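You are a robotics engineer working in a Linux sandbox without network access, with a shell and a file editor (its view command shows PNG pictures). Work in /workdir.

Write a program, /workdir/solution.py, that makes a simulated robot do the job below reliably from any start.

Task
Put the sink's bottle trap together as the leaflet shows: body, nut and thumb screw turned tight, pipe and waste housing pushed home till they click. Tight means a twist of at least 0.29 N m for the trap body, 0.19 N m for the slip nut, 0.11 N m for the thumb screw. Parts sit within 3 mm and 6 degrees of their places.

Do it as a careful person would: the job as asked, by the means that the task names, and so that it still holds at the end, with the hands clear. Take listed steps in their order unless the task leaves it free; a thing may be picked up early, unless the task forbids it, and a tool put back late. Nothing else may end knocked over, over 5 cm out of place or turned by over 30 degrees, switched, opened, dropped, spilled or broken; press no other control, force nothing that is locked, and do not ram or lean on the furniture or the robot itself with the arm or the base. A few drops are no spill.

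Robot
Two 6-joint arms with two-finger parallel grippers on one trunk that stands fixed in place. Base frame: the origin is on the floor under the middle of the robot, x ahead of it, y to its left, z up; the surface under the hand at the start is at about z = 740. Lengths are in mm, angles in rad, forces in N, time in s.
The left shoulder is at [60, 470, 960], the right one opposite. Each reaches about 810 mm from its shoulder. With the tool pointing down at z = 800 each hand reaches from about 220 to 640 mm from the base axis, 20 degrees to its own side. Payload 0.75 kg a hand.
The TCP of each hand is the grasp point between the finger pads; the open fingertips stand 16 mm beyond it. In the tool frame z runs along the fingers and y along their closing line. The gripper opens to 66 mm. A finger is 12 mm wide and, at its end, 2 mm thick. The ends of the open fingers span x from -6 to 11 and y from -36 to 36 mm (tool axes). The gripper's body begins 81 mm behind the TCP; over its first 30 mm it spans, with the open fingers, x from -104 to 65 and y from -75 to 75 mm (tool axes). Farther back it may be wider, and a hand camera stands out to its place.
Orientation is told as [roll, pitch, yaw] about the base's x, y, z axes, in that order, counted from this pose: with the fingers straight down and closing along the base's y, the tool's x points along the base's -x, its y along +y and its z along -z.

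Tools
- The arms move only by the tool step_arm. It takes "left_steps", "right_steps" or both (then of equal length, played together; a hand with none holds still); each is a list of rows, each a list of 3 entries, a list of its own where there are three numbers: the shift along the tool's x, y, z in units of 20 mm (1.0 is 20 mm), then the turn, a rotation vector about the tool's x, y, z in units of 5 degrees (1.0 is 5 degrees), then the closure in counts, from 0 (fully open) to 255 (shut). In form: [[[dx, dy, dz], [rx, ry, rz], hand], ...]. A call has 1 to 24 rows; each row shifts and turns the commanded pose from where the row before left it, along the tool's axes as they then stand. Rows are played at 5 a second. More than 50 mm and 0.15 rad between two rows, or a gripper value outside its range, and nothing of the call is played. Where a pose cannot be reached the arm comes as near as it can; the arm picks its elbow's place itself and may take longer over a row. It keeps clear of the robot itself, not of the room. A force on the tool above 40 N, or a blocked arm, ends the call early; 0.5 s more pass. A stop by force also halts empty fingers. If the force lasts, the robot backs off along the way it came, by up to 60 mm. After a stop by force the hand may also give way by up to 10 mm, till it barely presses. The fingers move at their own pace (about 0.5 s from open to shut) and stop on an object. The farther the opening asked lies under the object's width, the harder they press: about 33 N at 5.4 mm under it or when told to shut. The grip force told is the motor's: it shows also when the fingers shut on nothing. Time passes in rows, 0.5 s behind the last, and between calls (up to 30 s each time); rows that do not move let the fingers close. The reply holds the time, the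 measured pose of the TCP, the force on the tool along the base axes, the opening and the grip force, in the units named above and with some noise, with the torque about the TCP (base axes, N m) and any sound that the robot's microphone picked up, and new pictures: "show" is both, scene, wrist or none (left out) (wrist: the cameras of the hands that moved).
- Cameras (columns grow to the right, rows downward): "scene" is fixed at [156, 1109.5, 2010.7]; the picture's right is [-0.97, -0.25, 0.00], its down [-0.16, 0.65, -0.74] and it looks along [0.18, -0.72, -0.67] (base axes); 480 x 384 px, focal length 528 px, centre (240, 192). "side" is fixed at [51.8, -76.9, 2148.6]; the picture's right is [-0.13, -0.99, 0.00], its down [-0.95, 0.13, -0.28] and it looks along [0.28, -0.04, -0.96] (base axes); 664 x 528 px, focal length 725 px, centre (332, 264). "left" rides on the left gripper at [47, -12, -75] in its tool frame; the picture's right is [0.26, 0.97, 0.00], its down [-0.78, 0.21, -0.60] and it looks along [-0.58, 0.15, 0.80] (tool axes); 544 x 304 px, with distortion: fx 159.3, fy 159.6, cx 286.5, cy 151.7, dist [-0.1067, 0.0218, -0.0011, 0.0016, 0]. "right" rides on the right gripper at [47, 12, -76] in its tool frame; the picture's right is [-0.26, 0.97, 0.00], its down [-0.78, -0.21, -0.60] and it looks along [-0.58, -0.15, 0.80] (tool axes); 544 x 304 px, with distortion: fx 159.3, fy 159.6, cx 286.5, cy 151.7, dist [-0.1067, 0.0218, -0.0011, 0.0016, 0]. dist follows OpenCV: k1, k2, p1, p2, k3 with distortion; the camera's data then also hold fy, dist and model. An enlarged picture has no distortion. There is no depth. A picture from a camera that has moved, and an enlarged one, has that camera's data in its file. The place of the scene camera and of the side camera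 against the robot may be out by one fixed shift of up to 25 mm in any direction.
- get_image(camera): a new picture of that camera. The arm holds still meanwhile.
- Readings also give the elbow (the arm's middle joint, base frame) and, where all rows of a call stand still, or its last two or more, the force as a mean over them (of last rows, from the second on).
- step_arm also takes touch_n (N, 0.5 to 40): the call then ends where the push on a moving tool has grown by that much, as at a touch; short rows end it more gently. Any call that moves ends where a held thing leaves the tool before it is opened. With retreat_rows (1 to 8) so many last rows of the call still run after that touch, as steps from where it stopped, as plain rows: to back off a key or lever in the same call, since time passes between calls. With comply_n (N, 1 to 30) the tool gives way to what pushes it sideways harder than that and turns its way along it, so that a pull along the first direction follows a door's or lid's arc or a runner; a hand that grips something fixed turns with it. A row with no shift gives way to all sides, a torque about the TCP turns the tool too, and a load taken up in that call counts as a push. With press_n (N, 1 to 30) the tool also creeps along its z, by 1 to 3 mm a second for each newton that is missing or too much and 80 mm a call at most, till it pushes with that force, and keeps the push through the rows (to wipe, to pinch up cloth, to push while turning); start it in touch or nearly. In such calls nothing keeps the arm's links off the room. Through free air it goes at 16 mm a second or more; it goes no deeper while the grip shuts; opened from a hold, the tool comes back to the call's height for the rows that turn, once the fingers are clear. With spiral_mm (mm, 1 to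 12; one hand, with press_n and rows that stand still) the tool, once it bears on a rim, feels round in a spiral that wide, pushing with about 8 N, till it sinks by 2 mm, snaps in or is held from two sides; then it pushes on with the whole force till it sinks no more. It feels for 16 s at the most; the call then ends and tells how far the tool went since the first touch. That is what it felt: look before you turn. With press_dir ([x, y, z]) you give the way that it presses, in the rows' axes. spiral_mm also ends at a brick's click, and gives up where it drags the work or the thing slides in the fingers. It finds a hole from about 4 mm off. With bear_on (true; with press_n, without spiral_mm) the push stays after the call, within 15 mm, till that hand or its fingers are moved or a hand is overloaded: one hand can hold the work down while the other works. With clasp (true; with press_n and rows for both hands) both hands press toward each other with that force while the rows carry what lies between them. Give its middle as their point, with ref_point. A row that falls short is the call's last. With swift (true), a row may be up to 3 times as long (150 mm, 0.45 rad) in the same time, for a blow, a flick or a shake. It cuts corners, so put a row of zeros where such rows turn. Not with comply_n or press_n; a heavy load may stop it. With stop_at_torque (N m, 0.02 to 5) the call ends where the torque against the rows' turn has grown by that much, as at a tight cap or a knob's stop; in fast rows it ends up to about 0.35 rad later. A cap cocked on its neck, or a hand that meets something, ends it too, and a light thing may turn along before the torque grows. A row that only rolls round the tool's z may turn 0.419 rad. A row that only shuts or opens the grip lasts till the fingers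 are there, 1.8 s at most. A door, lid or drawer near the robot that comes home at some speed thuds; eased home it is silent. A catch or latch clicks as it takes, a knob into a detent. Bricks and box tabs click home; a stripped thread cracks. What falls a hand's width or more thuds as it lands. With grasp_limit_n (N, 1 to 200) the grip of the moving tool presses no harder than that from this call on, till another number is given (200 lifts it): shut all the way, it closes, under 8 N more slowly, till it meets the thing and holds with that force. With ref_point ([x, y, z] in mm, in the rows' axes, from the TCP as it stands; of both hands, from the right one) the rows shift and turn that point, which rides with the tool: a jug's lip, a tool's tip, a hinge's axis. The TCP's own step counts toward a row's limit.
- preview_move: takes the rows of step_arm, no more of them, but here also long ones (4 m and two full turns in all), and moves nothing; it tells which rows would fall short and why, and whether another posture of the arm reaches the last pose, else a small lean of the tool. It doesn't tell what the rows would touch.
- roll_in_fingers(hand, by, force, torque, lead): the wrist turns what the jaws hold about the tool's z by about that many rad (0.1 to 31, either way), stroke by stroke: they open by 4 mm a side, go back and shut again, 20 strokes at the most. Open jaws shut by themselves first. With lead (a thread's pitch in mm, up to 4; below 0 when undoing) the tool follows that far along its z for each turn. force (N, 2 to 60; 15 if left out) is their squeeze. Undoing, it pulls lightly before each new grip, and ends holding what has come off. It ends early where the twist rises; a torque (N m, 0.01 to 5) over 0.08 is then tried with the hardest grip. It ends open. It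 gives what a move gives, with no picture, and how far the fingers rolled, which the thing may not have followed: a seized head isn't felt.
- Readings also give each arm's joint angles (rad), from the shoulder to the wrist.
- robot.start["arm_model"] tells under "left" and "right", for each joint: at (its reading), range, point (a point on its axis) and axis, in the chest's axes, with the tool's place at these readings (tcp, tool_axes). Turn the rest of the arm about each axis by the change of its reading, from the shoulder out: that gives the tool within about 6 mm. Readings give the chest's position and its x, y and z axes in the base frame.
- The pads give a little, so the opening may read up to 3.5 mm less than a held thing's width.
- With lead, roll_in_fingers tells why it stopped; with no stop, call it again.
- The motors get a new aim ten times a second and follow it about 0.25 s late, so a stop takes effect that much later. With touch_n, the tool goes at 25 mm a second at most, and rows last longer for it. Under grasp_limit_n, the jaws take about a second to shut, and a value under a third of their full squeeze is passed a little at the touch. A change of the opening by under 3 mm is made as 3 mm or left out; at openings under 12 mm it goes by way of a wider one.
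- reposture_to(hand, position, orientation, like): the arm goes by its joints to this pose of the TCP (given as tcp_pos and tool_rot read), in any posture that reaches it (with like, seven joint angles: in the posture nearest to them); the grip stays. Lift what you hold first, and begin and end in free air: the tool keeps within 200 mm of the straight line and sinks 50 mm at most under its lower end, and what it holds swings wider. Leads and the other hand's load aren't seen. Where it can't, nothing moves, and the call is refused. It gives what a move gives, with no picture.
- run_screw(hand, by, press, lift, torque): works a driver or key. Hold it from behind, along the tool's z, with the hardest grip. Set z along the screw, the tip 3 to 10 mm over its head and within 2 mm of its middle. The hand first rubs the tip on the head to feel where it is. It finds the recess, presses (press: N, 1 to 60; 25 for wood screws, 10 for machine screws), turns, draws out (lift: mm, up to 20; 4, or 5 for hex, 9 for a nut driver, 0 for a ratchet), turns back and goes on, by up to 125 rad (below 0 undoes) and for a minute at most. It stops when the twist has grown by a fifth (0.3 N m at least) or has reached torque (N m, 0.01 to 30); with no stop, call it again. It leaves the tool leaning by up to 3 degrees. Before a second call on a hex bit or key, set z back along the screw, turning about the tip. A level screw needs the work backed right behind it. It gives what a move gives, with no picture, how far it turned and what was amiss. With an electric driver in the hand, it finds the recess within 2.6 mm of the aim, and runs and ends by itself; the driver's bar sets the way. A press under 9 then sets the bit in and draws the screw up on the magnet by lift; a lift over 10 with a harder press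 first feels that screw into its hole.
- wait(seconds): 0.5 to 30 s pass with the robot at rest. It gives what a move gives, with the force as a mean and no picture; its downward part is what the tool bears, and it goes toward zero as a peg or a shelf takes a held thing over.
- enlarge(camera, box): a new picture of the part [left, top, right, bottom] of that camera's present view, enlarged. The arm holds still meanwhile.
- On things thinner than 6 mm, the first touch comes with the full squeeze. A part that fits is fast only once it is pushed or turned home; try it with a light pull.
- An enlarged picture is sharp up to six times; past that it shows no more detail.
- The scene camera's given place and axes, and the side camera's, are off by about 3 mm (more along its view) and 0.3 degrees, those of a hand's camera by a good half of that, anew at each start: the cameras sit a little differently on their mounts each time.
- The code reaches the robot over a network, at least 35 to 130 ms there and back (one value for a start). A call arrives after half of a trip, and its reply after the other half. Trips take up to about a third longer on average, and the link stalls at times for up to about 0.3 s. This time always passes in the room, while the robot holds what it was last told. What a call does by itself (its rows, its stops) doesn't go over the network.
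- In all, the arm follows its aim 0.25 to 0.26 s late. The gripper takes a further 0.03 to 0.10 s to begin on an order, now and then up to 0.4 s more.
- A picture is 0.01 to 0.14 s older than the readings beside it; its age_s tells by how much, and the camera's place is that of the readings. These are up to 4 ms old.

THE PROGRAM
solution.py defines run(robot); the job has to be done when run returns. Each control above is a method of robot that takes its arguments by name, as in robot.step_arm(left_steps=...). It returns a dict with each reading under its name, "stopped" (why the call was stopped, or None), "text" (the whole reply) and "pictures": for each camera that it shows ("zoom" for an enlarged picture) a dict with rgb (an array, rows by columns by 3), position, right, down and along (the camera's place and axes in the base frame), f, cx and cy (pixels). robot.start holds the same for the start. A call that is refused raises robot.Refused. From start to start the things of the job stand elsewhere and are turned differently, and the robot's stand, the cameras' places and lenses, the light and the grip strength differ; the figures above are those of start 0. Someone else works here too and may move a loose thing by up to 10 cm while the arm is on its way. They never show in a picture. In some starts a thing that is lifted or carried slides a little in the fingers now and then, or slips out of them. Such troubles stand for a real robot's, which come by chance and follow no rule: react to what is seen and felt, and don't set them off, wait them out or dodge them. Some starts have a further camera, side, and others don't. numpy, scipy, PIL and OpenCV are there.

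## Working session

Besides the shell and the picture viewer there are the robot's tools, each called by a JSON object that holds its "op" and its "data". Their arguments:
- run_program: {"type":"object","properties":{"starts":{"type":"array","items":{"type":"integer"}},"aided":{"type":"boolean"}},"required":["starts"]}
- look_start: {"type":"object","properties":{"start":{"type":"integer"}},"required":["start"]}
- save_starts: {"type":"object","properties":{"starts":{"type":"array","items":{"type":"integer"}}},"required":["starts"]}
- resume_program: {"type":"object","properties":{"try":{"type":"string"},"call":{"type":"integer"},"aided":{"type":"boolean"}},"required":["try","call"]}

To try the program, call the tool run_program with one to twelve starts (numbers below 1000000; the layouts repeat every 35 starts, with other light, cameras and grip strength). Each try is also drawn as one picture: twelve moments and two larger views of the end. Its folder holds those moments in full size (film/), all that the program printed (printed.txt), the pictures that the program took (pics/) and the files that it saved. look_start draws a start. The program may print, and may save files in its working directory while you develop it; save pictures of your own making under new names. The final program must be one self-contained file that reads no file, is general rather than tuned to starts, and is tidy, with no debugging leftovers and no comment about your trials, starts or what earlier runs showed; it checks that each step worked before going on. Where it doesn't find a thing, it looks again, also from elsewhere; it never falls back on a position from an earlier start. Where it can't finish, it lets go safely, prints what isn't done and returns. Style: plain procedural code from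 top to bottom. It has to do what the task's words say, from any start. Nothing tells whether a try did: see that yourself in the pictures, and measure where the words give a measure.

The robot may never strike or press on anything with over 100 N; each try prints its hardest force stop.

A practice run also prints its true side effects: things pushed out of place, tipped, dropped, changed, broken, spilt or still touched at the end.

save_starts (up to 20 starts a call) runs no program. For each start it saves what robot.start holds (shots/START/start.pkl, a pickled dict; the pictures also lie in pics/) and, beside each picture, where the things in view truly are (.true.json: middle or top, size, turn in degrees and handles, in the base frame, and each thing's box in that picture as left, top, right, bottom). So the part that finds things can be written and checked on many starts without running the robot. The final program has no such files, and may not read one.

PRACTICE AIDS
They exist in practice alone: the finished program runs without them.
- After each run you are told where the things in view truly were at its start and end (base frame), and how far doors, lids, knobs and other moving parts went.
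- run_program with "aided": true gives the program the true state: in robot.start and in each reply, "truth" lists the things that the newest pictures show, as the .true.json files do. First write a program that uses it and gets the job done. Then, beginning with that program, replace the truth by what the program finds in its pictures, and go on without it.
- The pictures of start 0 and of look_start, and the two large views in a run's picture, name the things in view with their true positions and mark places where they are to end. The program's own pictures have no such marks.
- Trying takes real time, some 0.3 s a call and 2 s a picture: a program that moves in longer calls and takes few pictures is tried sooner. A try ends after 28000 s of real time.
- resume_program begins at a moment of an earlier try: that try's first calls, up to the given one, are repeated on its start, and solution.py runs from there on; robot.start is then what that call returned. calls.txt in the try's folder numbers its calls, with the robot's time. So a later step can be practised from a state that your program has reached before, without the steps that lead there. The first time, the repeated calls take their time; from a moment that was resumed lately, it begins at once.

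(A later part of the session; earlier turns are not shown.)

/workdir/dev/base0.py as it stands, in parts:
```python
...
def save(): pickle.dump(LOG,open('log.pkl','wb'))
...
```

{"op": "run_program", "data": {"starts": [44,45,46,47,48,49,50,51,52,53,54,55]}}

```text
start 44: the program ran to its end; ended at 2347 s after 1795 calls; force stops 0; side effects: none; picture: runs/085_start44/film.png
truly, at the start (base frame, mm): trap bowl middle [404.0, 60.0, 773.0], turned -103.0 degrees; bowl seal middle [387.0, 145.0, 763.0], turned -91.0 degrees; pipe washer middle [388.0, 235.0, 765.0], turned -91.0 degrees; waste gasket middle [383.0, -115.0, 764.0], turned -91.0 degrees; waste strainer middle [305.0, -215.0, 758.0], turned -53.0 degrees; trap body middle [571.0, 198.0, 777.0], turned -66.0 degrees; slip nut middle [453.0, 276.0, 761.0], turned -175.0 degrees; inlet pipe middle [579.0, -92.0, 770.0], turned 13.0 degrees; waste housing middle [463.0, -226.0, 771.0], turned -19.0 degrees; thumb screw middle [503.0, -311.0, 764.0], turned 114.0 degrees; trap board middle [445.0, 14.0, 754.0], turned -91.0 degrees
truly, at the end (base frame, mm): trap bowl middle [326.0, -209.0, 773.0], turned -86.0 degrees; bowl seal middle [326.0, -208.0, 783.0], turned -146.0 degrees; pipe washer middle [326.0, -209.0, 864.0], turned 119.0 degrees; waste gasket middle [325.0, -209.0, 934.0], turned 32.0 degrees; waste strainer middle [326.0, -208.0, 932.0], turned -60.0 degrees; trap body middle [330.0, -220.0, 824.0], turned -70.0 degrees; slip nut middle [326.0, -209.0, 861.0], turned -11.0 degrees; inlet pipe middle [326.0, -209.0, 868.0], turned -63.0 degrees; waste housing middle [326.0, -209.0, 916.0], turned -13.0 degrees; thumb screw middle [326.0, -209.0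, 933.0], turned 57.0 degrees
The body has been turned to 0.46 N m.
At the washer: the washer is not where it was.
The nut has been turned to 0.35 N m.
The screw has been turned to 0.27 N m.

start 45: the program ran to its end; ended at 2337 s after 1819 calls; force stops 0; side effects: none; picture: runs/085_start45/film.png
truly, at the start (base frame, mm): trap bowl middle [440.0, 90.0, 773.0], turned 165.0 degrees; bowl seal middle [438.0, 210.0, 763.0], turned -90.0 degrees; pipe washer middle [438.0, 300.0, 765.0], turned -90.0 degrees; waste gasket middle [438.0, -50.0, 764.0], turned -90.0 degrees; waste strainer middle [347.0, -169.0, 758.0], turned 175.0 degrees; trap body middle [625.0, 280.0, 777.0], turned -136.0 degrees; slip nut middle [512.0, 313.0, 761.0], turned 95.0 degrees; inlet pipe middle [659.0, 133.0, 768.0], turned 92.0 degrees; waste housing middle [601.0, -185.0, 771.0], turned 6.0 degrees; thumb screw middle [410.0, -194.0, 764.0], turned -145.0 degrees; trap board middle [498.0, 80.0, 754.0], turned -90.0 degrees; trap leaflet middle [836.0, 327.0, 873.0], turned -98.0 degrees
truly, at the end (base frame, mm): trap bowl middle [378.0, -178.0, 773.0], turned 140.0 degrees; bowl seal middle [377.0, -177.0, 783.0], turned -109.0 degrees; pipe washer middle [377.0, -178.0, 864.0], turned 177.0 degrees; waste gasket middle [377.0, -178.0, 934.0], turned 108.0 degrees; waste strainer middle [377.0, -178.0, 932.0], turned -147.0 degrees; trap body middle [383.0, -188.0, 824.0], turned -62.0 degrees; slip nut middle [378.0, -178.0, 861.0], turned 31.0 degrees; inlet pipe middle [378.0, -178.0, 868.0], turned -21.0 degrees; waste housing middle [378.0, -178.0, 916.0], turned -52.0 degrees; thumb screw middle [378.0, -178.0, 933.0], turned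 120.0 degrees
The body has been turned to 0.56 N m.
The nut has been turned to 0.32 N m.
The screw has been turned to 0.39 N m.

start 46: the program ran to its end; ended at 2267 s after 1725 calls; force stops 0; side effects: none; picture: runs/085_start46/film.png
truly, at the start (base frame, mm): trap bowl middle [406.0, -98.0, 773.0], turned -54.0 degrees; bowl seal middle [381.0, 30.0, 763.0], turned -89.0 degrees; pipe washer middle [379.0, 120.0, 765.0], turned -89.0 degrees; waste gasket middle [386.0, -230.0, 764.0], turned -89.0 degrees; waste strainer middle [512.0, -476.0, 758.0], turned 137.0 degrees; trap body middle [542.0, 94.0, 777.0], turned 70.0 degrees; slip nut middle [451.0, 233.0, 761.0], turned 110.0 degrees; inlet pipe middle [596.0, -272.0, 769.0], turned -81.0 degrees; waste housing middle [570.0, -350.0, 771.0], turned 81.0 degrees; thumb screw middle [394.0, -399.0, 764.0], turned 99.0 degrees; trap board middle [443.0, -99.0, 754.0], turned -89.0 degrees
truly, at the end (base frame, mm): trap bowl middle [341.0, -118.0, 773.0], turned 67.0 degrees; bowl seal middle [343.0, -118.0, 783.0], turned -113.0 degrees; pipe washer middle [341.0, -117.0, 864.0], turned -72.0 degrees; waste gasket middle [341.0, -117.0, 934.0], turned 55.0 degrees; waste strainer middle [341.0, -117.0, 932.0], turned 175.0 degrees; trap body middle [344.0, -129.0, 824.0], turned -76.0 degrees; slip nut middle [341.0, -118.0, 861.0], turned -134.0 degrees; inlet pipe middle [341.0, -118.0, 868.0], turned -48.0 degrees; waste housing middle [341.0, -118.0, 916.0], turned 104.0 degrees; thumb screw middle [341.0, -118.0, 933.0], turned -170.0 degrees
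The body has been turned to 0.55 N m.
The nut has been turned to 0.40 N m.
At the gasket: the gasket is not where it was.
At the screw: the screw is not where it was.
The screw has been turned to 0.33 N m.

start 47: the program ran to its end; ended at 2398 s after 1756 calls; force stops 0; side effects: none; picture: runs/085_start47/film.png
truly, at the start (base frame, mm): trap bowl middle [436.0, -169.0, 773.0], turned -139.0 degrees; bowl seal middle [436.0, -31.0, 763.0], turned -89.0 degrees; pipe washer middle [433.0, 59.0, 765.0], turned -89.0 degrees; waste gasket middle [442.0, -291.0, 764.0], turned -89.0 degrees; waste strainer middle [407.0, -398.0, 758.0], turned -33.0 degrees; trap body middle [637.0, -23.0, 777.0], turned 57.0 degrees; slip nut middle [482.0, 206.0, 761.0], turned 128.0 degrees; inlet pipe middle [601.0, -192.0, 770.0], turned 154.0 degrees; waste housing middle [556.0, -420.0, 771.0], turned -162.0 degrees; thumb screw middle [536.0, -506.0, 764.0], turned -162.0 degrees; trap board middle [499.0, -160.0, 754.0], turned -89.0 degrees
truly, at the end (base frame, mm): trap bowl middle [383.0, -167.0, 773.0], turned -10.0 degrees; bowl seal middle [383.0, -167.0, 783.0], turned 95.0 degrees; pipe washer middle [383.0, -167.0, 864.0], turned 12.0 degrees; waste gasket middle [383.0, -167.0, 934.0], turned -14.0 degrees; waste strainer middle [383.0, -167.0, 932.0], turned -1.0 degrees; trap body middle [389.0, -177.0, 824.0], turned -55.0 degrees; slip nut middle [383.0, -167.0, 861.0], turned 119.0 degrees; inlet pipe middle [383.0, -167.0, 868.0], turned -45.0 degrees; waste housing middle [383.0, -167.0, 916.0], turned -144.0 degrees; thumb screw middle [383.0, -167.0, 933.0], turned 175.0 degrees
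At the body: the body is not where it was.
The body has been turned to 0.58 N m.
At the washer: the washer is not where it was.
At the washer: the washer is not where it was.
The nut has been turned to 0.35 N m.
At the gasket: the gasket is not where it was.
The screw has been turned to 0.27 N m.

start 48: the program ran to its end; ended at 2109 s after 1589 calls; force stops 0; side effects: none; picture: runs/085_start48/film.png
truly, at the start (base frame, mm): trap bowl middle [407.0, -100.0, 773.0], turned 28.0 degrees; bowl seal middle [382.0, 45.0, 763.0], turned -90.0 degrees; pipe washer middle [382.0, 135.0, 765.0], turned -90.0 degrees; waste gasket middle [383.0, -215.0, 764.0], turned -90.0 degrees; waste strainer middle [564.0, -320.0, 758.0], turned -15.0 degrees; trap body middle [585.0, -4.0, 777.0], turned -50.0 degrees; slip nut middle [447.0, 261.0, 761.0], turned 117.0 degrees; inlet pipe middle [601.0, -225.0, 770.0], turned -2.0 degrees; waste housing middle [291.0, -317.0, 771.0], turned 153.0 degrees; thumb screw middle [543.0, -393.0, 764.0], turned 44.0 degrees; trap board middle [443.0, -85.0, 754.0], turned -90.0 degrees
truly, at the end (base frame, mm): trap bowl middle [325.0, -96.0, 773.0], turned 112.0 degrees; bowl seal middle [326.0, -97.0, 783.0], turned 95.0 degrees; pipe washer middle [325.0, -96.0, 864.0], turned -109.0 degrees; waste gasket middle [325.0, -96.0, 934.0], turned 162.0 degrees; waste strainer middle [325.0, -96.0, 932.0], turned 0.0 degrees; trap body middle [327.0, -108.0, 824.0], turned -82.0 degrees; slip nut middle [325.0, -96.0, 861.0], turned -94.0 degrees; inlet pipe middle [325.0, -96.0, 868.0], turned 91.0 degrees; waste housing middle [325.0, -96.0, 916.0], turned -175.0 degrees; thumb screw middle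 [325.0, -96.0, 933.0], turned -174.0 degrees
At the seal: the seal is not where it was.
The body has been turned to 0.52 N m.
The nut has been turned to 0.35 N m.
The screw has been turned to 0.26 N m.

start 49: the program ran to its end; ended at 2405 s after 1815 calls; force stops 0; side effects: none; picture: runs/085_start49/film.png
truly, at the start (base frame, mm): trap bowl middle [436.0, 74.0, 773.0], turned 145.0 degrees; bowl seal middle [389.0, 157.0, 763.0], turned -89.0 degrees; pipe washer middle [387.0, 247.0, 765.0], turned -89.0 degrees; waste gasket middle [393.0, -103.0, 764.0], turned -89.0 degrees; waste strainer middle [530.0, -307.0, 758.0], turned -57.0 degrees; trap body middle [541.0, 152.0, 777.0], turned 120.0 degrees; slip nut middle [516.0, 298.0, 761.0], turned -53.0 degrees; inlet pipe middle [528.0, -18.0, 770.0], turned 106.0 degrees; waste housing middle [501.0, -193.0, 771.0], turned 48.0 degrees; thumb screw middle [329.0, -250.0, 764.0], turned 21.0 degrees; trap board middle [451.0, 28.0, 754.0], turned -89.0 degrees
truly, at the end (base frame, mm): trap bowl middle [339.0, -220.0, 773.0], turned -160.0 degrees; bowl seal middle [339.0, -219.0, 783.0], turned -13.0 degrees; pipe washer middle [339.0, -220.0, 864.0], turned -45.0 degrees; waste gasket middle [339.0, -220.0, 934.0], turned 9.0 degrees; waste strainer middle [339.0, -220.0, 932.0], turned -39.0 degrees; trap body middle [343.0, -231.0, 824.0], turned -69.0 degrees; slip nut middle [339.0, -220.0, 861.0], turned 171.0 degrees; inlet pipe middle [339.0, -220.0, 868.0], turned 83.0 degrees; waste housing middle [339.0, -220.0, 916.0], turned 33.0 degrees; thumb screw middle [339.0, -220.0, 933.0], turned 53.0 degrees
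At the bowl: the bowl is not where it was.
The body has been turned to 0.60 N m.
The nut has been turned to 0.32 N m.
The screw has been turned to 0.26 N m.

start 50: the program ran to its end; ended at 2257 s after 1729 calls; force stops 0; side effects: none; picture: runs/085_start50/film.png
truly, at the start (base frame, mm): trap bowl middle [507.0, 5.0, 773.0], turned 63.0 degrees; bowl seal middle [438.0, 118.0, 763.0], turned -88.0 degrees; pipe washer middle [435.0, 208.0, 765.0], turned -88.0 degrees; waste gasket middle [448.0, -142.0, 764.0], turned -88.0 degrees; waste strainer middle [585.0, -324.0, 758.0], turned -8.0 degrees; trap body middle [633.0, 128.0, 777.0], turned 169.0 degrees; slip nut middle [451.0, 306.0, 761.0], turned 79.0 degrees; inlet pipe middle [644.0, -23.0, 770.0], turned 51.0 degrees; waste housing middle [358.0, -271.0, 771.0], turned 97.0 degrees; thumb screw middle [655.0, -242.0, 764.0], turned 128.0 degrees; trap board middle [503.0, -10.0, 754.0], turned -88.0 degrees
truly, at the end (base frame, mm): trap bowl middle [383.0, -164.0, 773.0], turned 107.0 degrees; bowl seal middle [384.0, -163.0, 783.0], turned -158.0 degrees; pipe washer middle [383.0, -164.0, 864.0], turned -65.0 degrees; waste gasket middle [383.0, -164.0, 934.0], turned -84.0 degrees; waste strainer middle [383.0, -164.0, 932.0], turned -1.0 degrees; trap body middle [388.0, -174.0, 824.0], turned -64.0 degrees; slip nut middle [383.0, -164.0, 861.0], turned 9.0 degrees; inlet pipe middle [383.0, -164.0, 868.0], turned -74.0 degrees; waste housing middle [383.0, -164.0, 916.0], turned 105.0 degrees; thumb screw middle [383.0, -164.0, 933.0], turned 150.0 degrees
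At the body: the body is not where it was.
The body has been turned to 0.70 N m.
The nut has been turned to 0.33 N m.
At the gasket: the gasket is not where it was.
The screw has been turned to 0.34 N m.

start 51: the program ran to its end; ended at 2339 s after 1728 calls; force stops 0; side effects: none; picture: runs/085_start51/film.png
truly, at the start (base frame, mm): trap bowl middle [449.0, 37.0, 773.0], turned 116.0 degrees; bowl seal middle [404.0, 146.0, 763.0], turned -89.0 degrees; pipe washer middle [402.0, 236.0, 765.0], turned -89.0 degrees; waste gasket middle [410.0, -114.0, 764.0], turned -89.0 degrees; waste strainer middle [540.0, -288.0, 758.0], turned -101.0 degrees; trap body middle [541.0, 13.0, 777.0], turned 110.0 degrees; slip nut middle [468.0, 326.0, 761.0], turned 43.0 degrees; inlet pipe middle [628.0, 118.0, 768.0], turned -96.0 degrees; waste housing middle [629.0, -207.0, 771.0], turned -54.0 degrees; thumb screw middle [453.0, -353.0, 764.0], turned 99.0 degrees; trap board middle [467.0, 17.0, 754.0], turned -89.0 degrees
truly, at the end (base frame, mm): trap bowl middle [375.0, -173.0, 773.0], turned -81.0 degrees; bowl seal middle [374.0, -173.0, 783.0], turned 146.0 degrees; pipe washer middle [375.0, -174.0, 864.0], turned -27.0 degrees; waste gasket middle [374.0, -173.0, 934.0], turned 98.0 degrees; waste strainer middle [375.0, -173.0, 932.0], turned -90.0 degrees; trap body middle [380.0, -184.0, 824.0], turned -63.0 degrees; slip nut middle [375.0, -173.0, 861.0], turned -67.0 degrees; inlet pipe middle [375.0, -173.0, 868.0], turned 29.0 degrees; waste housing middle [375.0, -173.0, 916.0], turned -100.0 degrees; thumb screw middle [375.0, -173.0, 933.0], turned 142.0 degrees
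The body has been turned to 0.46 N m.
The nut has been turned to 0.50 N m.
The screw has been turned to 0.26 N m.

start 52: the program ran to its end; ended at 2190 s after 1555 calls; force stops 0; side effects: none; picture: runs/085_start52/film.png
truly, at the start (base frame, mm): trap bowl middle [390.0, -91.0, 773.0], turned 112.0 degrees; bowl seal middle [331.0, 13.0, 763.0], turned -91.0 degrees; pipe washer middle [332.0, 103.0, 765.0], turned -91.0 degrees; waste gasket middle [328.0, -247.0, 764.0], turned -91.0 degrees; waste strainer middle [297.0, -376.0, 758.0], turned 38.0 degrees; trap body middle [480.0, 104.0, 777.0], turned 69.0 degrees; slip nut middle [446.0, 242.0, 761.0], turned -94.0 degrees; inlet pipe middle [474.0, -206.0, 770.0], turned -156.0 degrees; waste housing middle [445.0, -397.0, 771.0], turned 91.0 degrees; thumb screw middle [352.0, -474.0, 764.0], turned 177.0 degrees; trap board middle [389.0, -118.0, 754.0], turned -91.0 degrees
truly, at the end (base frame, mm): trap bowl middle [323.0, -127.0, 773.0], turned -59.0 degrees; bowl seal middle [323.0, -126.0, 783.0], turned -23.0 degrees; pipe washer middle [323.0, -127.0, 864.0], turned -73.0 degrees; waste gasket middle [322.0, -127.0, 934.0], turned 177.0 degrees; waste strainer middle [323.0, -127.0, 932.0], turned 64.0 degrees; trap body middle [317.0, -137.0, 824.0], turned -120.0 degrees; slip nut middle [323.0, -127.0, 861.0], turned -74.0 degrees; inlet pipe middle [323.0, -127.0, 868.0], turned -30.0 degrees; waste housing middle [323.0, -127.0, 916.0], turned 133.0 degrees; thumb screw middle [323.0, -127.0, 933.0], turned 160.0 degrees
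The body has been turned to 0.42 N m.
The nut has been turned to 0.37 N m.
The screw has been turned to 0.32 N m.

start 53: the program ran to its end; ended at 2226 s after 1598 calls; force stops 0; side effects: none; picture: runs/085_start53/film.png
truly, at the start (base frame, mm): trap bowl middle [505.0, -95.0, 773.0], turned -54.0 degrees; bowl seal middle [448.0, -4.0, 763.0], turned -90.0 degrees; pipe washer middle [449.0, 86.0, 765.0], turned -90.0 degrees; waste gasket middle [447.0, -264.0, 764.0], turned -90.0 degrees; waste strainer middle [378.0, -382.0, 758.0], turned -153.0 degrees; trap body middle [632.0, -5.0, 777.0], turned 46.0 degrees; slip nut middle [448.0, 177.0, 761.0], turned -51.0 degrees; inlet pipe middle [582.0, -128.0, 770.0], turned -105.0 degrees; waste housing middle [473.0, -356.0, 771.0], turned -161.0 degrees; thumb screw middle [509.0, -516.0, 764.0], turned -151.0 degrees; trap board middle [507.0, -134.0, 754.0], turned -90.0 degrees
truly, at the end (base frame, mm): trap bowl middle [392.0, -156.0, 773.0], turned 16.0 degrees; bowl seal middle [393.0, -155.0, 783.0], turned -35.0 degrees; pipe washer middle [393.0, -156.0, 864.0], turned -37.0 degrees; waste gasket middle [392.0, -156.0, 934.0], turned 42.0 degrees; waste strainer middle [393.0, -157.0, 932.0], turned -124.0 degrees; trap body middle [400.0, -165.0, 824.0], turned -50.0 degrees; slip nut middle [392.0, -156.0, 861.0], turned -57.0 degrees; inlet pipe middle [392.0, -156.0, 868.0], turned -46.0 degrees; waste housing middle [392.0, -156.0, 916.0], turned -147.0 degrees; thumb screw middle [392.0, -156.0, 933.0], turned 97.0 degrees
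The body has been turned to 0.50 N m.
At the washer: the washer is not where it was.
The nut has been turned to 0.38 N m.
The screw has been turned to 0.39 N m.

start 54: the program ran to its end; ended at 2302 s after 1821 calls; force stops 0; side effects: none; picture: runs/085_start54/film.png
truly, at the start (base frame, mm): trap bowl middle [497.0, 88.0, 773.0], turned -102.0 degrees; bowl seal middle [390.0, 181.0, 763.0], turned -91.0 degrees; pipe washer middle [392.0, 271.0, 765.0], turned -91.0 degrees; waste gasket middle [384.0, -79.0, 764.0], turned -91.0 degrees; waste strainer middle [351.0, -209.0, 758.0], turned -81.0 degrees; trap body middle [567.0, 189.0, 777.0], turned -8.0 degrees; slip nut middle [307.0, 287.0, 761.0], turned -80.0 degrees; inlet pipe middle [591.0, -15.0, 770.0], turned -11.0 degrees; waste housing middle [557.0, -241.0, 771.0], turned -94.0 degrees; thumb screw middle [489.0, -262.0, 764.0], turned 159.0 degrees; trap board middle [447.0, 50.0, 754.0], turned -91.0 degrees
truly, at the end (base frame, mm): trap bowl middle [323.0, -205.0, 773.0], turned -63.0 degrees; bowl seal middle [323.0, -204.0, 783.0], turned -109.0 degrees; pipe washer middle [324.0, -205.0, 864.0], turned -51.0 degrees; waste gasket middle [323.0, -205.0, 934.0], turned -135.0 degrees; waste strainer middle [324.0, -205.0, 932.0], turned -67.0 degrees; trap body middle [327.0, -216.0, 824.0], turned -70.0 degrees; slip nut middle [323.0, -205.0, 861.0], turned -37.0 degrees; inlet pipe middle [323.0, -205.0, 868.0], turned -99.0 degrees; waste housing middle [323.0, -205.0, 916.0], turned -80.0 degrees; thumb screw middle [323.0, -205.0, 933.0], turned 116.0 degrees
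The body has been turned to 0.46 N m.
The nut has been turned to 0.38 N m.
At the pipe: the pipe does not go in.
The screw has been turned to 0.28 N m.

start 55: the program ran to its end; ended at 2383 s after 1761 calls; force stops 0; side effects: none; picture: runs/085_start55/film.png
truly, at the start (base frame, mm): trap bowl middle [338.0, -29.0, 773.0], turned 142.0 degrees; bowl seal middle [346.0, 99.0, 763.0], turned -90.0 degrees; pipe washer middle [346.0, 189.0, 765.0], turned -90.0 degrees; waste gasket middle [347.0, -161.0, 764.0], turned -90.0 degrees; waste strainer middle [306.0, -328.0, 758.0], turned -83.0 degrees; trap body middle [504.0, -4.0, 777.0], turned 8.0 degrees; slip nut middle [399.0, 262.0, 761.0], turned 141.0 degrees; inlet pipe middle [496.0, -98.0, 770.0], turned 98.0 degrees; waste housing middle [383.0, -432.0, 759.0], turned -35.0 degrees; thumb screw middle [428.0, -332.0, 764.0], turned 21.0 degrees; trap board middle [406.0, -31.0, 754.0], turned -90.0 degrees; trap leaflet middle [751.0, 186.0, 873.0], turned -107.0 degrees
truly, at the end (base frame, mm): trap bowl middle [307.0, -92.0, 773.0], turned -117.0 degrees; bowl seal middle [308.0, -92.0, 783.0], turned 75.0 degrees; pipe washer middle [307.0, -92.0, 864.0], turned 105.0 degrees; waste gasket middle [306.0, -92.0, 934.0], turned -22.0 degrees; waste strainer middle [307.0, -92.0, 932.0], turned -69.0 degrees; trap body middle [309.0, -103.0, 824.0], turned -79.0 degrees; slip nut middle [307.0, -92.0, 861.0], turned -65.0 degrees; inlet pipe middle [307.0, -92.0, 868.0], turned 1.0 degrees; waste housing middle [307.0, -92.0, 916.0], turned -4.0 degrees; thumb screw middle [307.0, -92.0, 933.0], turned 129.0 degrees
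The body has been turned to 0.53 N m.
At the nut: the nut is not where it was.
The nut has been turned to 0.39 N m.
At the screw: the screw is not where it was.
The screw has been turned to 0.31 N m.
```

```bash
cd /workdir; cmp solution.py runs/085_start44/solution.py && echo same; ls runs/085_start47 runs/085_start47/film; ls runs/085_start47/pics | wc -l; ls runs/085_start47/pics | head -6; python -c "
from PIL import Image
print(Image.open('runs/085_start47/film.png').size)"
```

```text
same
runs/085_start47:
calls.txt
film
film.png
pics
printed.txt
solution.py

runs/085_start47/film:
00_0s.png
01_59s.png
02_145s.png
03_231s.png
04_355s.png
05_562s.png
06_879s.png
07_1092s.png
08_1343s.png
09_1655s.png
10_2044s.png
11_2398s.png
402
000_left.json
000_left.png
000_right.json
000_right.png
000_scene.json
000_scene.png
(1280, 1000)
```

View /workdir/runs/085_start47/film.png

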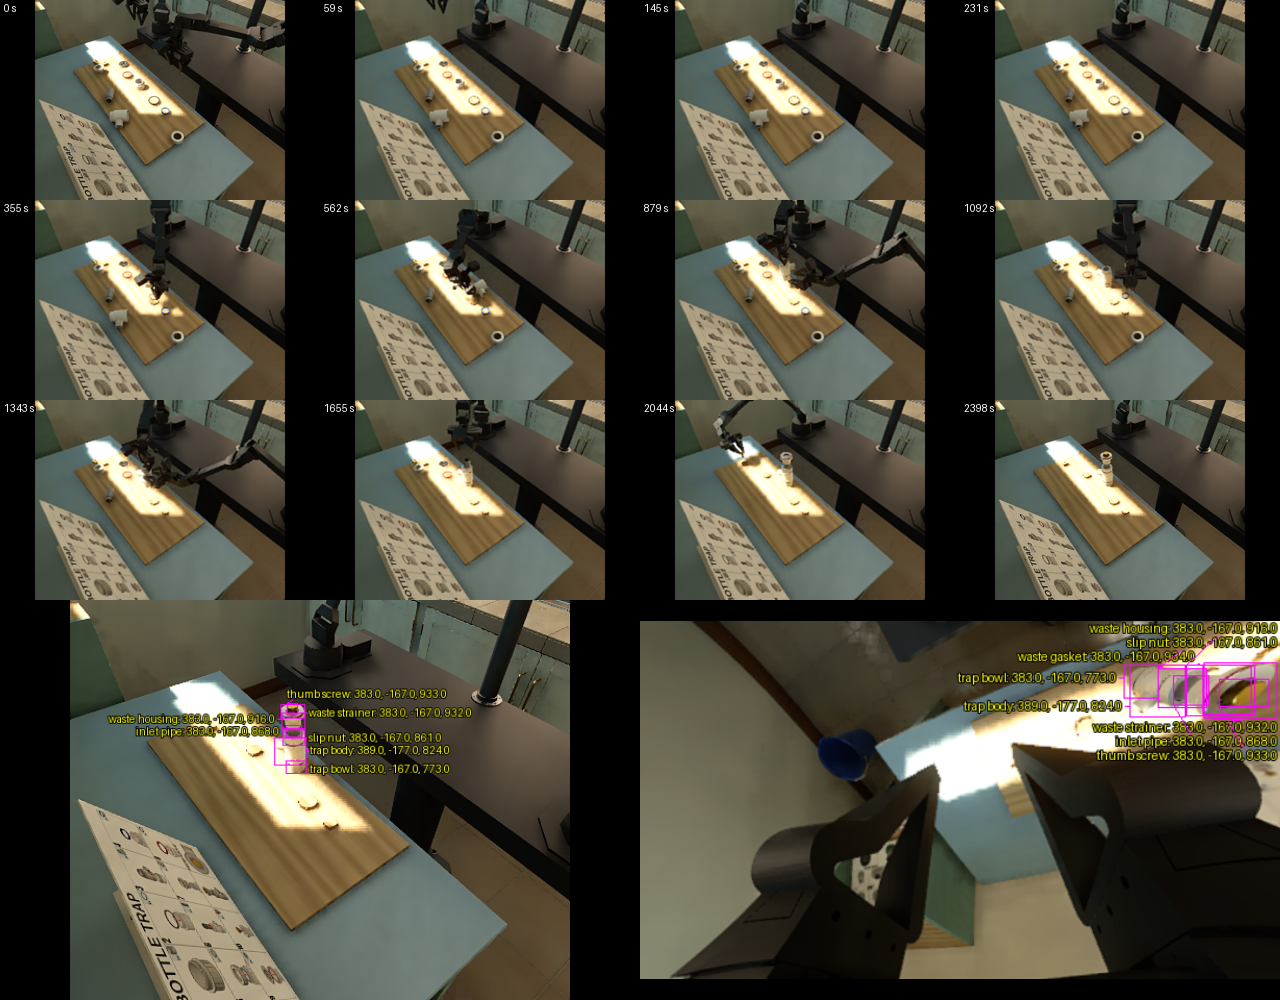

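```bash
cd /workdir; python - <<'E'
from PIL import Image, ImageDraw
import glob,os
W,H=400,224
m=Image.new('RGB',(W*4,H*3))
for i,n in enumerate(range(44,56)):
    f=sorted(glob.glob(f'runs/085_start{n}/pics/*zoom*.png'),key=lambda f:int(os.path.basename(f).split('_')[0]))[-1]
    im=Image.open(f).convert('RGB').resize((W,H));ImageDraw.Draw(im).text((4,4),str(n),fill=(255,0,0));m.paste(im,(i%4*W,i//4*H))
m.save('tmp/end85.png')
E
ls runs/085_start47/pics | sed -n '20,26p'; cat runs/085_start47/pics/$(ls runs/085_start47/pics | grep json | sed -n 30p) | head -c 600
```

```text
017_zoom.png
020_zoom.json
020_zoom.png
022_zoom.json
022_zoom.png
026_zoom.json
026_zoom.png
{"position": [441.0, 306.8, 936.0], "right": [-0.3658, 0.7438, -0.5594], "down": [0.7152, 0.6093, 0.3424], "along": [0.5955, -0.2748, -0.7549], "f": 617.8, "cx": 264.6, "cy": 485.5, "age_s": 0.028}
```

View /workdir/tmp/end85.png

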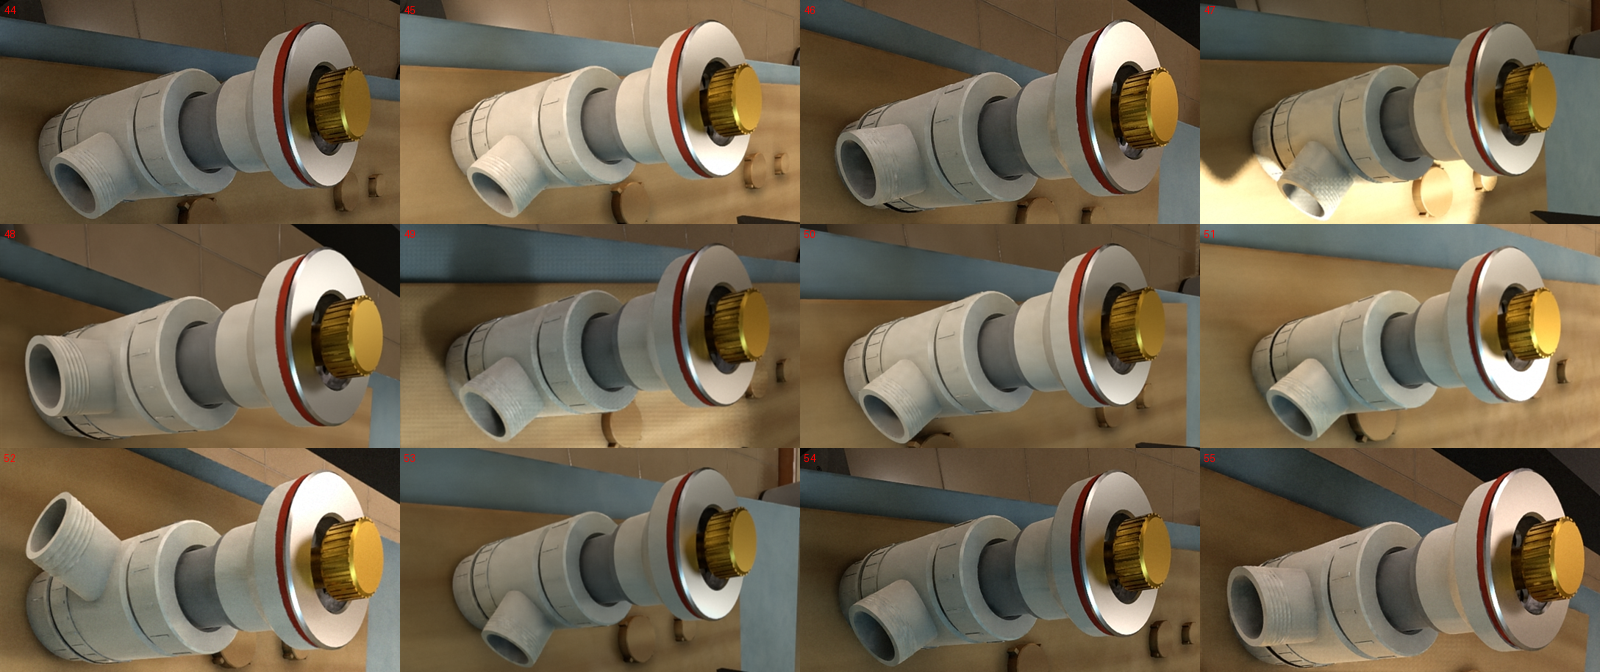

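```bash
cd /workdir; python - <<'E'
for n in (44,46,47,48,49,50,53,55):
    L=[l.split() for l in open(f'runs/085_start{n}/calls.txt') if l[0].isdigit()]
    t=[float(l[1]) for l in L]
    print(n,[(int(L[i][0]),round(t[i+1]-t[i])) for i in range(len(L)-1) if L[i][3]=='enlarge' and t[i+1]-t[i]>3.6 and int(L[i][0])>115])
E
python - <<'E'
import re
for n in (14,17):
    L=[l.split() for l in open(f'/workdir/runs/084_start{n}/calls.txt') if l[0].isdigit()]
    t=[float(l[1]) for l in L]
    print(n,[(int(L[i][0]),round(t[i+1]-t[i])) for i in range(len(L)-1) if L[i][3]=='enlarge' and t[i+1]-t[i]>3.6 and int(L[i][0])>115])
E
```

```text
44 [(146, 6), (177, 6), (203, 4), (236, 9), (269, 5), (295, 5), (356, 5), (391, 4), (393, 4), (432, 5), (434, 11), (467, 6), (491, 5), (522, 6), (651, 4), (653, 8), (680, 5), (705, 6), (741, 5), (743, 5), (745, 4), (753, 6), (792, 6), (821, 5), (823, 4), (851, 5), (853, 7), (882, 6), (906, 6), (937, 4), (1034, 4), (1036, 5), (1080, 6), (1109, 4), (1111, 4), (1144, 5), (1177, 4), (1204, 4), (1206, 4), (1234, 4), (1236, 6), (1307, 12), (1342, 5), (1368, 4), (1396, 5), (1420, 6), (1422, 4), (1450, 5), (1476, 4), (1478, 6), (1511, 4), (1536, 6), (1577, 6), (1651, 6), (1656, 5), (1792, 4), (1794, 4)]
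46 [(149, 5), (204, 6), (249, 5), (272, 5), (321, 4), (323, 9), (363, 4), (388, 20), (420, 6), (447, 4), (479, 6), (614, 4), (616, 11), (673, 5), (732, 5), (734, 6), (763, 5), (793, 5), (828, 5), (832, 5), (930, 4), (932, 4), (968, 6), (1001, 4), (1003, 4), (1034, 4), (1073, 5), (1105, 4), (1107, 4), (1138, 4), (1140, 4), (1221, 7), (1261, 4), (1263, 4), (1295, 6), (1323, 6), (1325, 4), (1359, 6), (1391, 4), (1393, 5), (1422, 4), (1424, 7), (1461, 5), (1488, 4), (1518, 6), (1576, 6), (1581, 4), (1722, 4), (1724, 4)]
47 [(186, 5), (242, 4), (244, 4), (280, 5), (282, 7), (332, 6), (361, 18), (406, 6), (408, 17), (443, 6), (473, 5), (505, 6), (639, 4), (641, 10), (678, 5), (680, 9), (711, 5), (713, 9), (740, 5), (768, 5), (827, 5), (829, 4), (859, 5), (861, 6), (893, 6), (919, 5), (949, 6), (1059, 4), (1061, 13), (1093, 6), (1149, 6), (1179, 4), (1181, 4), (1214, 5), (1245, 5), (1272, 4), (1274, 4), (1302, 4), (1304, 4), (1339, 5), (1368, 4), (1370, 5), (1403, 5), (1433, 5), (1456, 6), (1458, 4), (1485, 5), (1510, 4), (1512, 5), (1550, 6), (1610, 6), (1615, 5), (1753, 4)]
48 [(155, 5), (189, 10), (219, 4), (221, 9), (249, 4), (277, 5), (346, 5), (392, 5), (394, 13), (432, 6), (458, 5), (489, 6), (626, 4), (628, 11), (683, 6), (739, 5), (741, 7), (772, 5), (804, 5), (835, 6), (841, 5), (975, 4), (977, 4), (1022, 6), (1052, 4), (1054, 4), (1086, 4), (1116, 5), (1144, 4), (1177, 4), (1179, 4), (1216, 7), (1246, 6), (1273, 6), (1311, 6), (1333, 4), (1335, 6), (1368, 5), (1427, 6), (1433, 4), (1586, 4), (1588, 4)]
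49 [(119, 6), (146, 4), (191, 7), (193, 4), (195, 6), (198, 5), (202, 5), (206, 8), (244, 6), (268, 4), (305, 7), (346, 6), (375, 5), (437, 6), (439, 4), (483, 5), (485, 9), (519, 5), (547, 19), (580, 6), (606, 5), (641, 5), (769, 4), (771, 7), (803, 5), (838, 5), (869, 4), (894, 5), (896, 4), (926, 5), (928, 6), (959, 6), (990, 5), (1024, 4), (1029, 5), (1134, 4), (1136, 17), (1176, 6), (1204, 4), (1242, 6), (1273, 4), (1275, 4), (1311, 5), (1313, 4), (1352, 4), (1381, 4), (1383, 4), (1416, 4), (1418, 5), (1452, 5), (1484, 6), (1517, 6), (1519, 4), (1552, 5), (1576, 4), (1578, 6), (1609, 6), (1672, 6), (1812, 4), (1814, 4)]
50 [(129, 7), (186, 6), (216, 6), (243, 5), (313, 7), (344, 5), (371, 5), (426, 5), (428, 4), (468, 4), (470, 9), (496, 7), (498, 8), (543, 6), (570, 5), (601, 5), (732, 4), (734, 7), (763, 4), (802, 6), (857, 5), (859, 6), (893, 6), (919, 6), (949, 6), (955, 5), (1060, 4), (1062, 9), (1106, 4), (1132, 6), (1171, 6), (1201, 4), (1203, 4), (1236, 4), (1238, 4), (1268, 4), (1296, 4), (1298, 4), (1326, 4), (1328, 6), (1330, 5), (1370, 5), (1395, 6), (1441, 5), (1469, 4), (1508, 5), (1573, 6), (1579, 5), (1726, 4), (1728, 4)]
53 [(126, 6), (187, 6), (227, 6), (253, 5), (255, 5), (299, 4), (301, 6), (344, 6), (373, 19), (416, 6), (441, 4), (474, 6), (602, 4), (604, 10), (642, 5), (644, 5), (654, 10), (682, 5), (719, 6), (776, 5), (778, 4), (806, 5), (808, 6), (840, 6), (867, 6), (897, 6), (902, 5), (1000, 4), (1002, 5), (1037, 6), (1066, 4), (1068, 4), (1100, 4), (1131, 4), (1158, 4), (1160, 4), (1191, 4), (1193, 5), (1226, 5), (1263, 5), (1292, 6), (1319, 6), (1321, 4), (1349, 5), (1374, 4), (1376, 6), (1407, 6), (1463, 6), (1468, 5), (1595, 4), (1597, 4)]
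55 [(130, 8), (263, 5), (310, 12), (358, 6), (385, 5), (415, 4), (438, 5), (440, 4), (482, 5), (484, 15), (525, 6), (552, 4), (581, 6), (711, 4), (713, 12), (777, 5), (809, 4), (831, 5), (833, 7), (840, 4), (842, 5), (844, 4), (848, 4), (852, 6), (881, 5), (906, 5), (939, 6), (945, 5), (1068, 4), (1070, 14), (1103, 5), (1129, 4), (1167, 6), (1197, 4), (1199, 4), (1236, 5), (1238, 4), (1267, 6), (1293, 4), (1295, 4), (1325, 4), (1327, 4), (1356, 5), (1379, 6), (1381, 4), (1410, 5), (1433, 4), (1435, 6), (1467, 5), (1529, 4), (1531, 5), (1533, 4), (1537, 4), (1541, 4), (1572, 5), (1623, 6), (1628, 4), (1758, 4), (1760, 4)]
14 [(121, 6), (146, 4), (178, 6), (240, 8), (270, 6), (296, 5), (351, 5), (395, 4), (435, 5), (458, 19), (490, 6), (518, 5), (547, 5), (680, 4), (711, 5), (736, 5), (768, 4), (794, 5), (808, 4), (810, 6), (812, 4), (816, 4), (820, 6), (849, 6), (874, 5), (904, 4), (909, 4), (1014, 6), (1116, 4), (1146, 4), (1148, 9), (1152, 7), (1156, 5), (1192, 4), (1197, 5), (1294, 4), (1329, 6), (1360, 4), (1390, 6), (1420, 5), (1422, 4), (1455, 5), (1486, 4), (1513, 4), (1515, 4), (1544, 4), (1582, 5), (1614, 5), (1651, 4), (1685, 5), (1709, 6), (1742, 5), (1767, 4), (1788, 4), (1790, 8), (1821, 6), (1890, 6), (1944, 6), (1949, 5), (2087, 4)]
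17 [(190, 6), (223, 5), (246, 5), (248, 4), (288, 4), (324, 4), (351, 19), (385, 6), (413, 4), (443, 6), (542, 12), (544, 6), (630, 4), (694, 5), (726, 5), (736, 10), (739, 11), (742, 6), (767, 5), (784, 5), (786, 4), (794, 5), (822, 4), (859, 5), (897, 4), (996, 4), (1035, 5), (1065, 4), (1067, 4), (1099, 4), (1135, 4), (1170, 6), (1208, 4), (1240, 4), (1311, 4), (1337, 5), (1379, 6), (1402, 5), (1433, 5), (1456, 4), (1487, 5), (1563, 6), (1568, 4), (1712, 5)]
```

```bash
cd /workdir; cat > tmp/cs.py <<'E'
from PIL import Image, ImageDraw
import glob,os,sys
W,H=160,90
rows=[]
for a in sys.argv[1:]:
    n,lo,hi=map(int,a.split(','))
    fs=sorted((int(os.path.basename(f).split('_')[0]),f) for f in glob.glob(f'runs/085_start{n}/pics/*zoom*.png'))
    fs=[(n,c,f) for c,f in fs if lo<=c<=hi];rows+=[fs[i:i+10] for i in range(0,len(fs),10)]
m=Image.new('RGB',(W*10,H*len(rows)))
for j,r in enumerate(rows):
    for i,(n,c,f) in enumerate(r):
        im=Image.open(f).convert('RGB').resize((W,H));ImageDraw.Draw(im).text((2,2),f'{n}:{c}',fill=(255,0,0));m.paste(im,(i*W,j*H))
m.save('tmp/m1.png')
E
python tmp/cs.py 44,655,800 47,643,800 53,606,725 47,1306,1410 50,1300,1400
```

```text
(no output)
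```

View /workdir/tmp/m1.png

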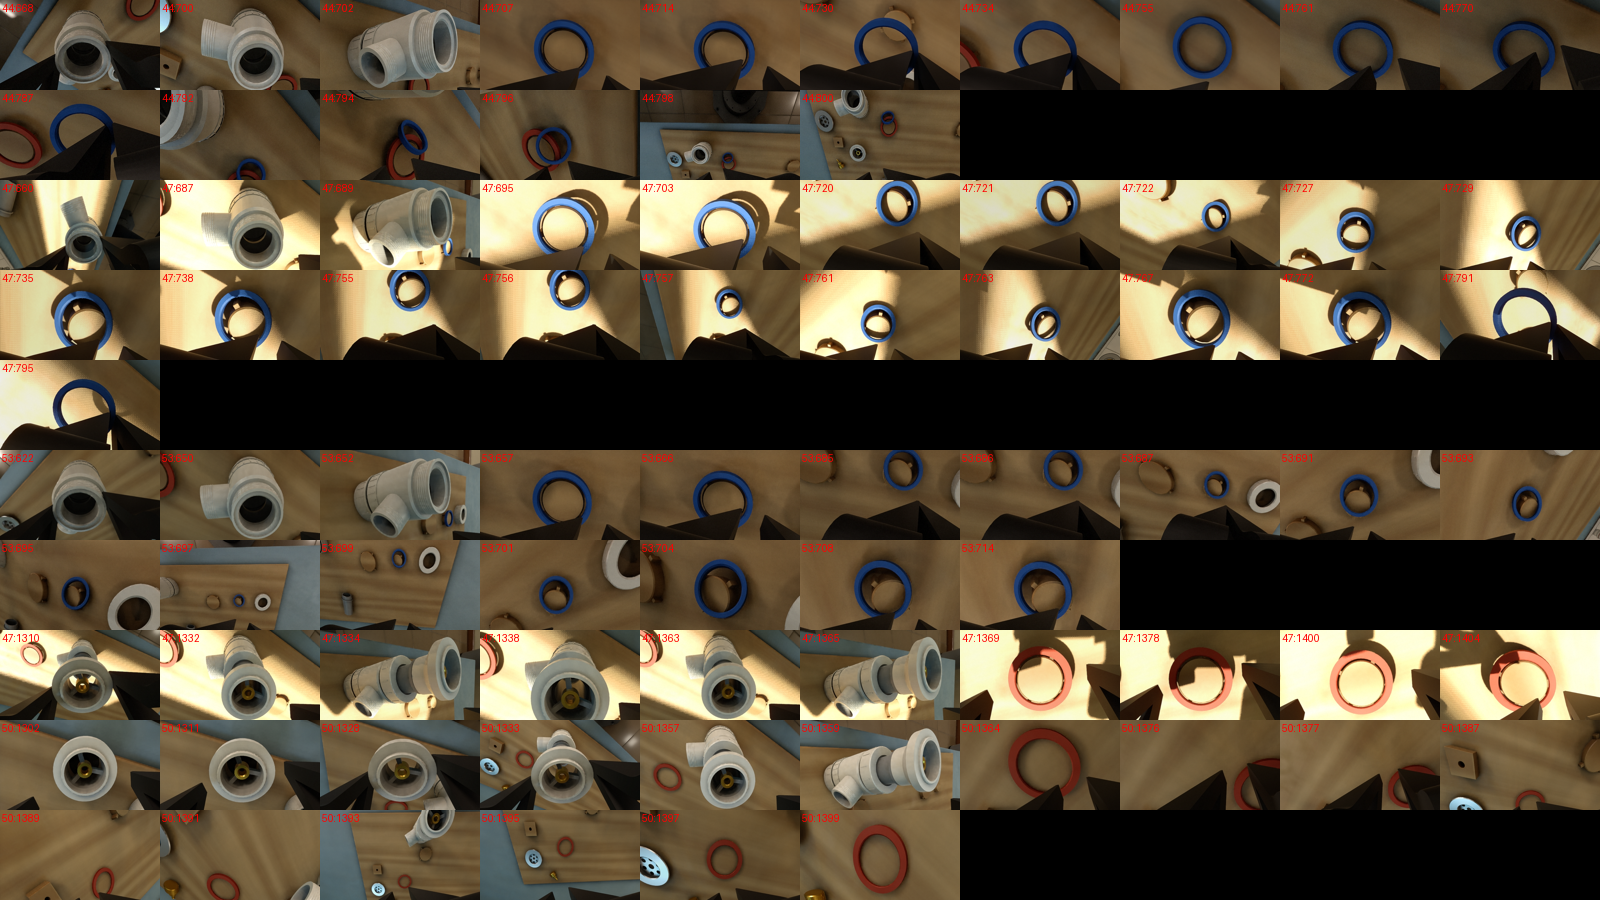

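```bash
cd /workdir; python tmp/cs.py 46,1290,1400 46,1440,1560 47,1400,1470 47,400,500 48,240,360
```

```text
(no output)
```

View /workdir/tmp/m1.png

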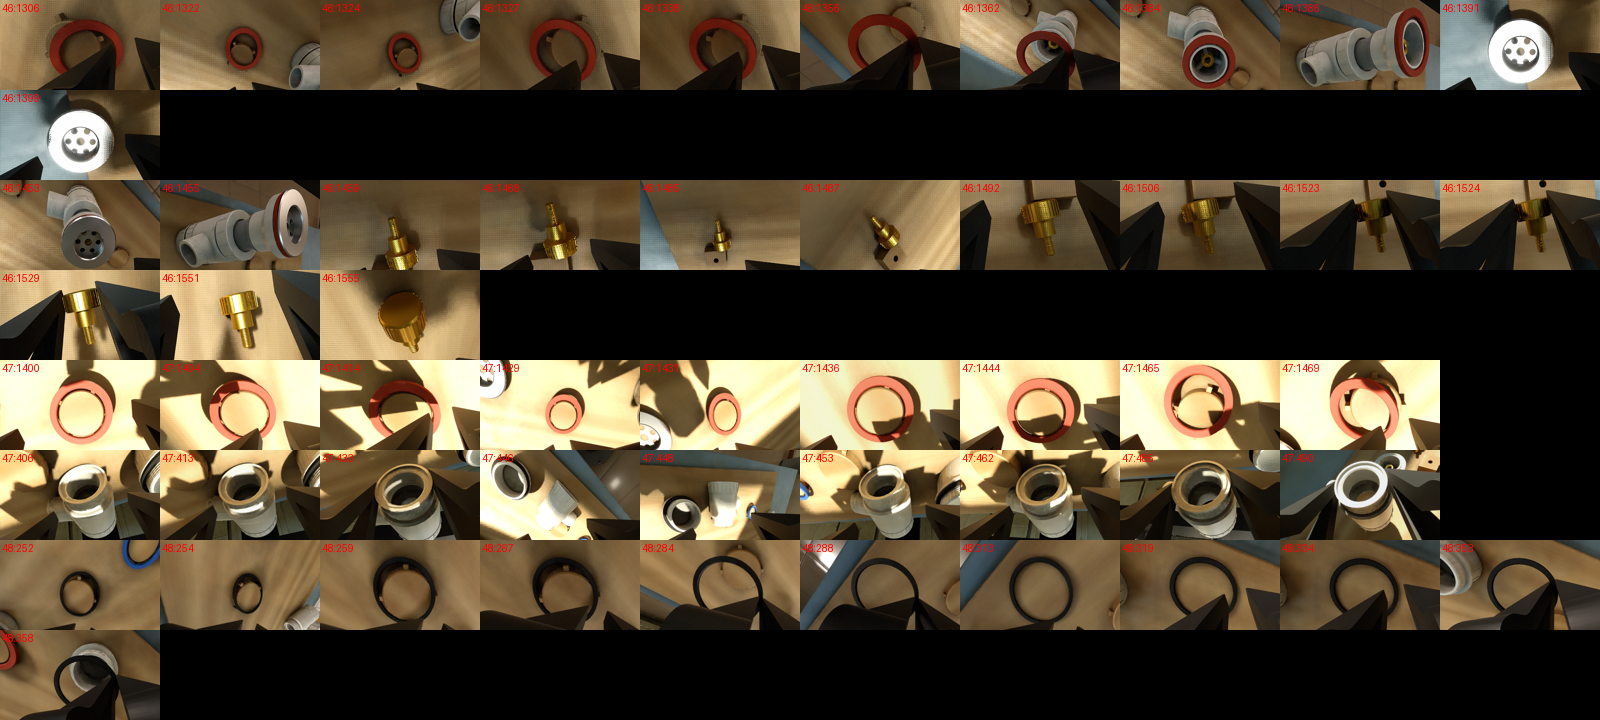

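```bash
cd /workdir; python tmp/cs.py 49,190,260 50,495,580 55,835,905 55,1490,1600 54,1150,1330
```

```text
(no output)
```

View /workdir/tmp/m1.png

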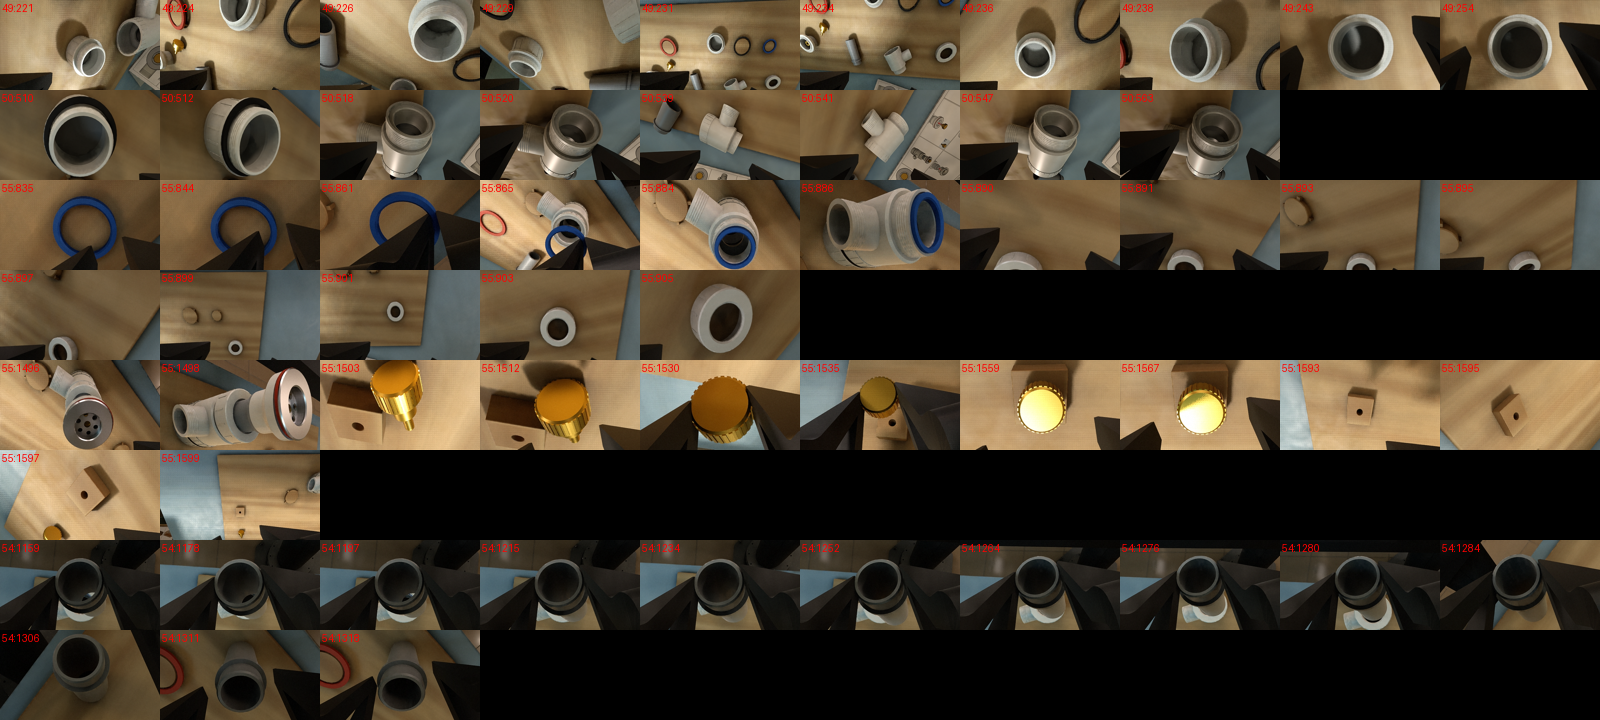

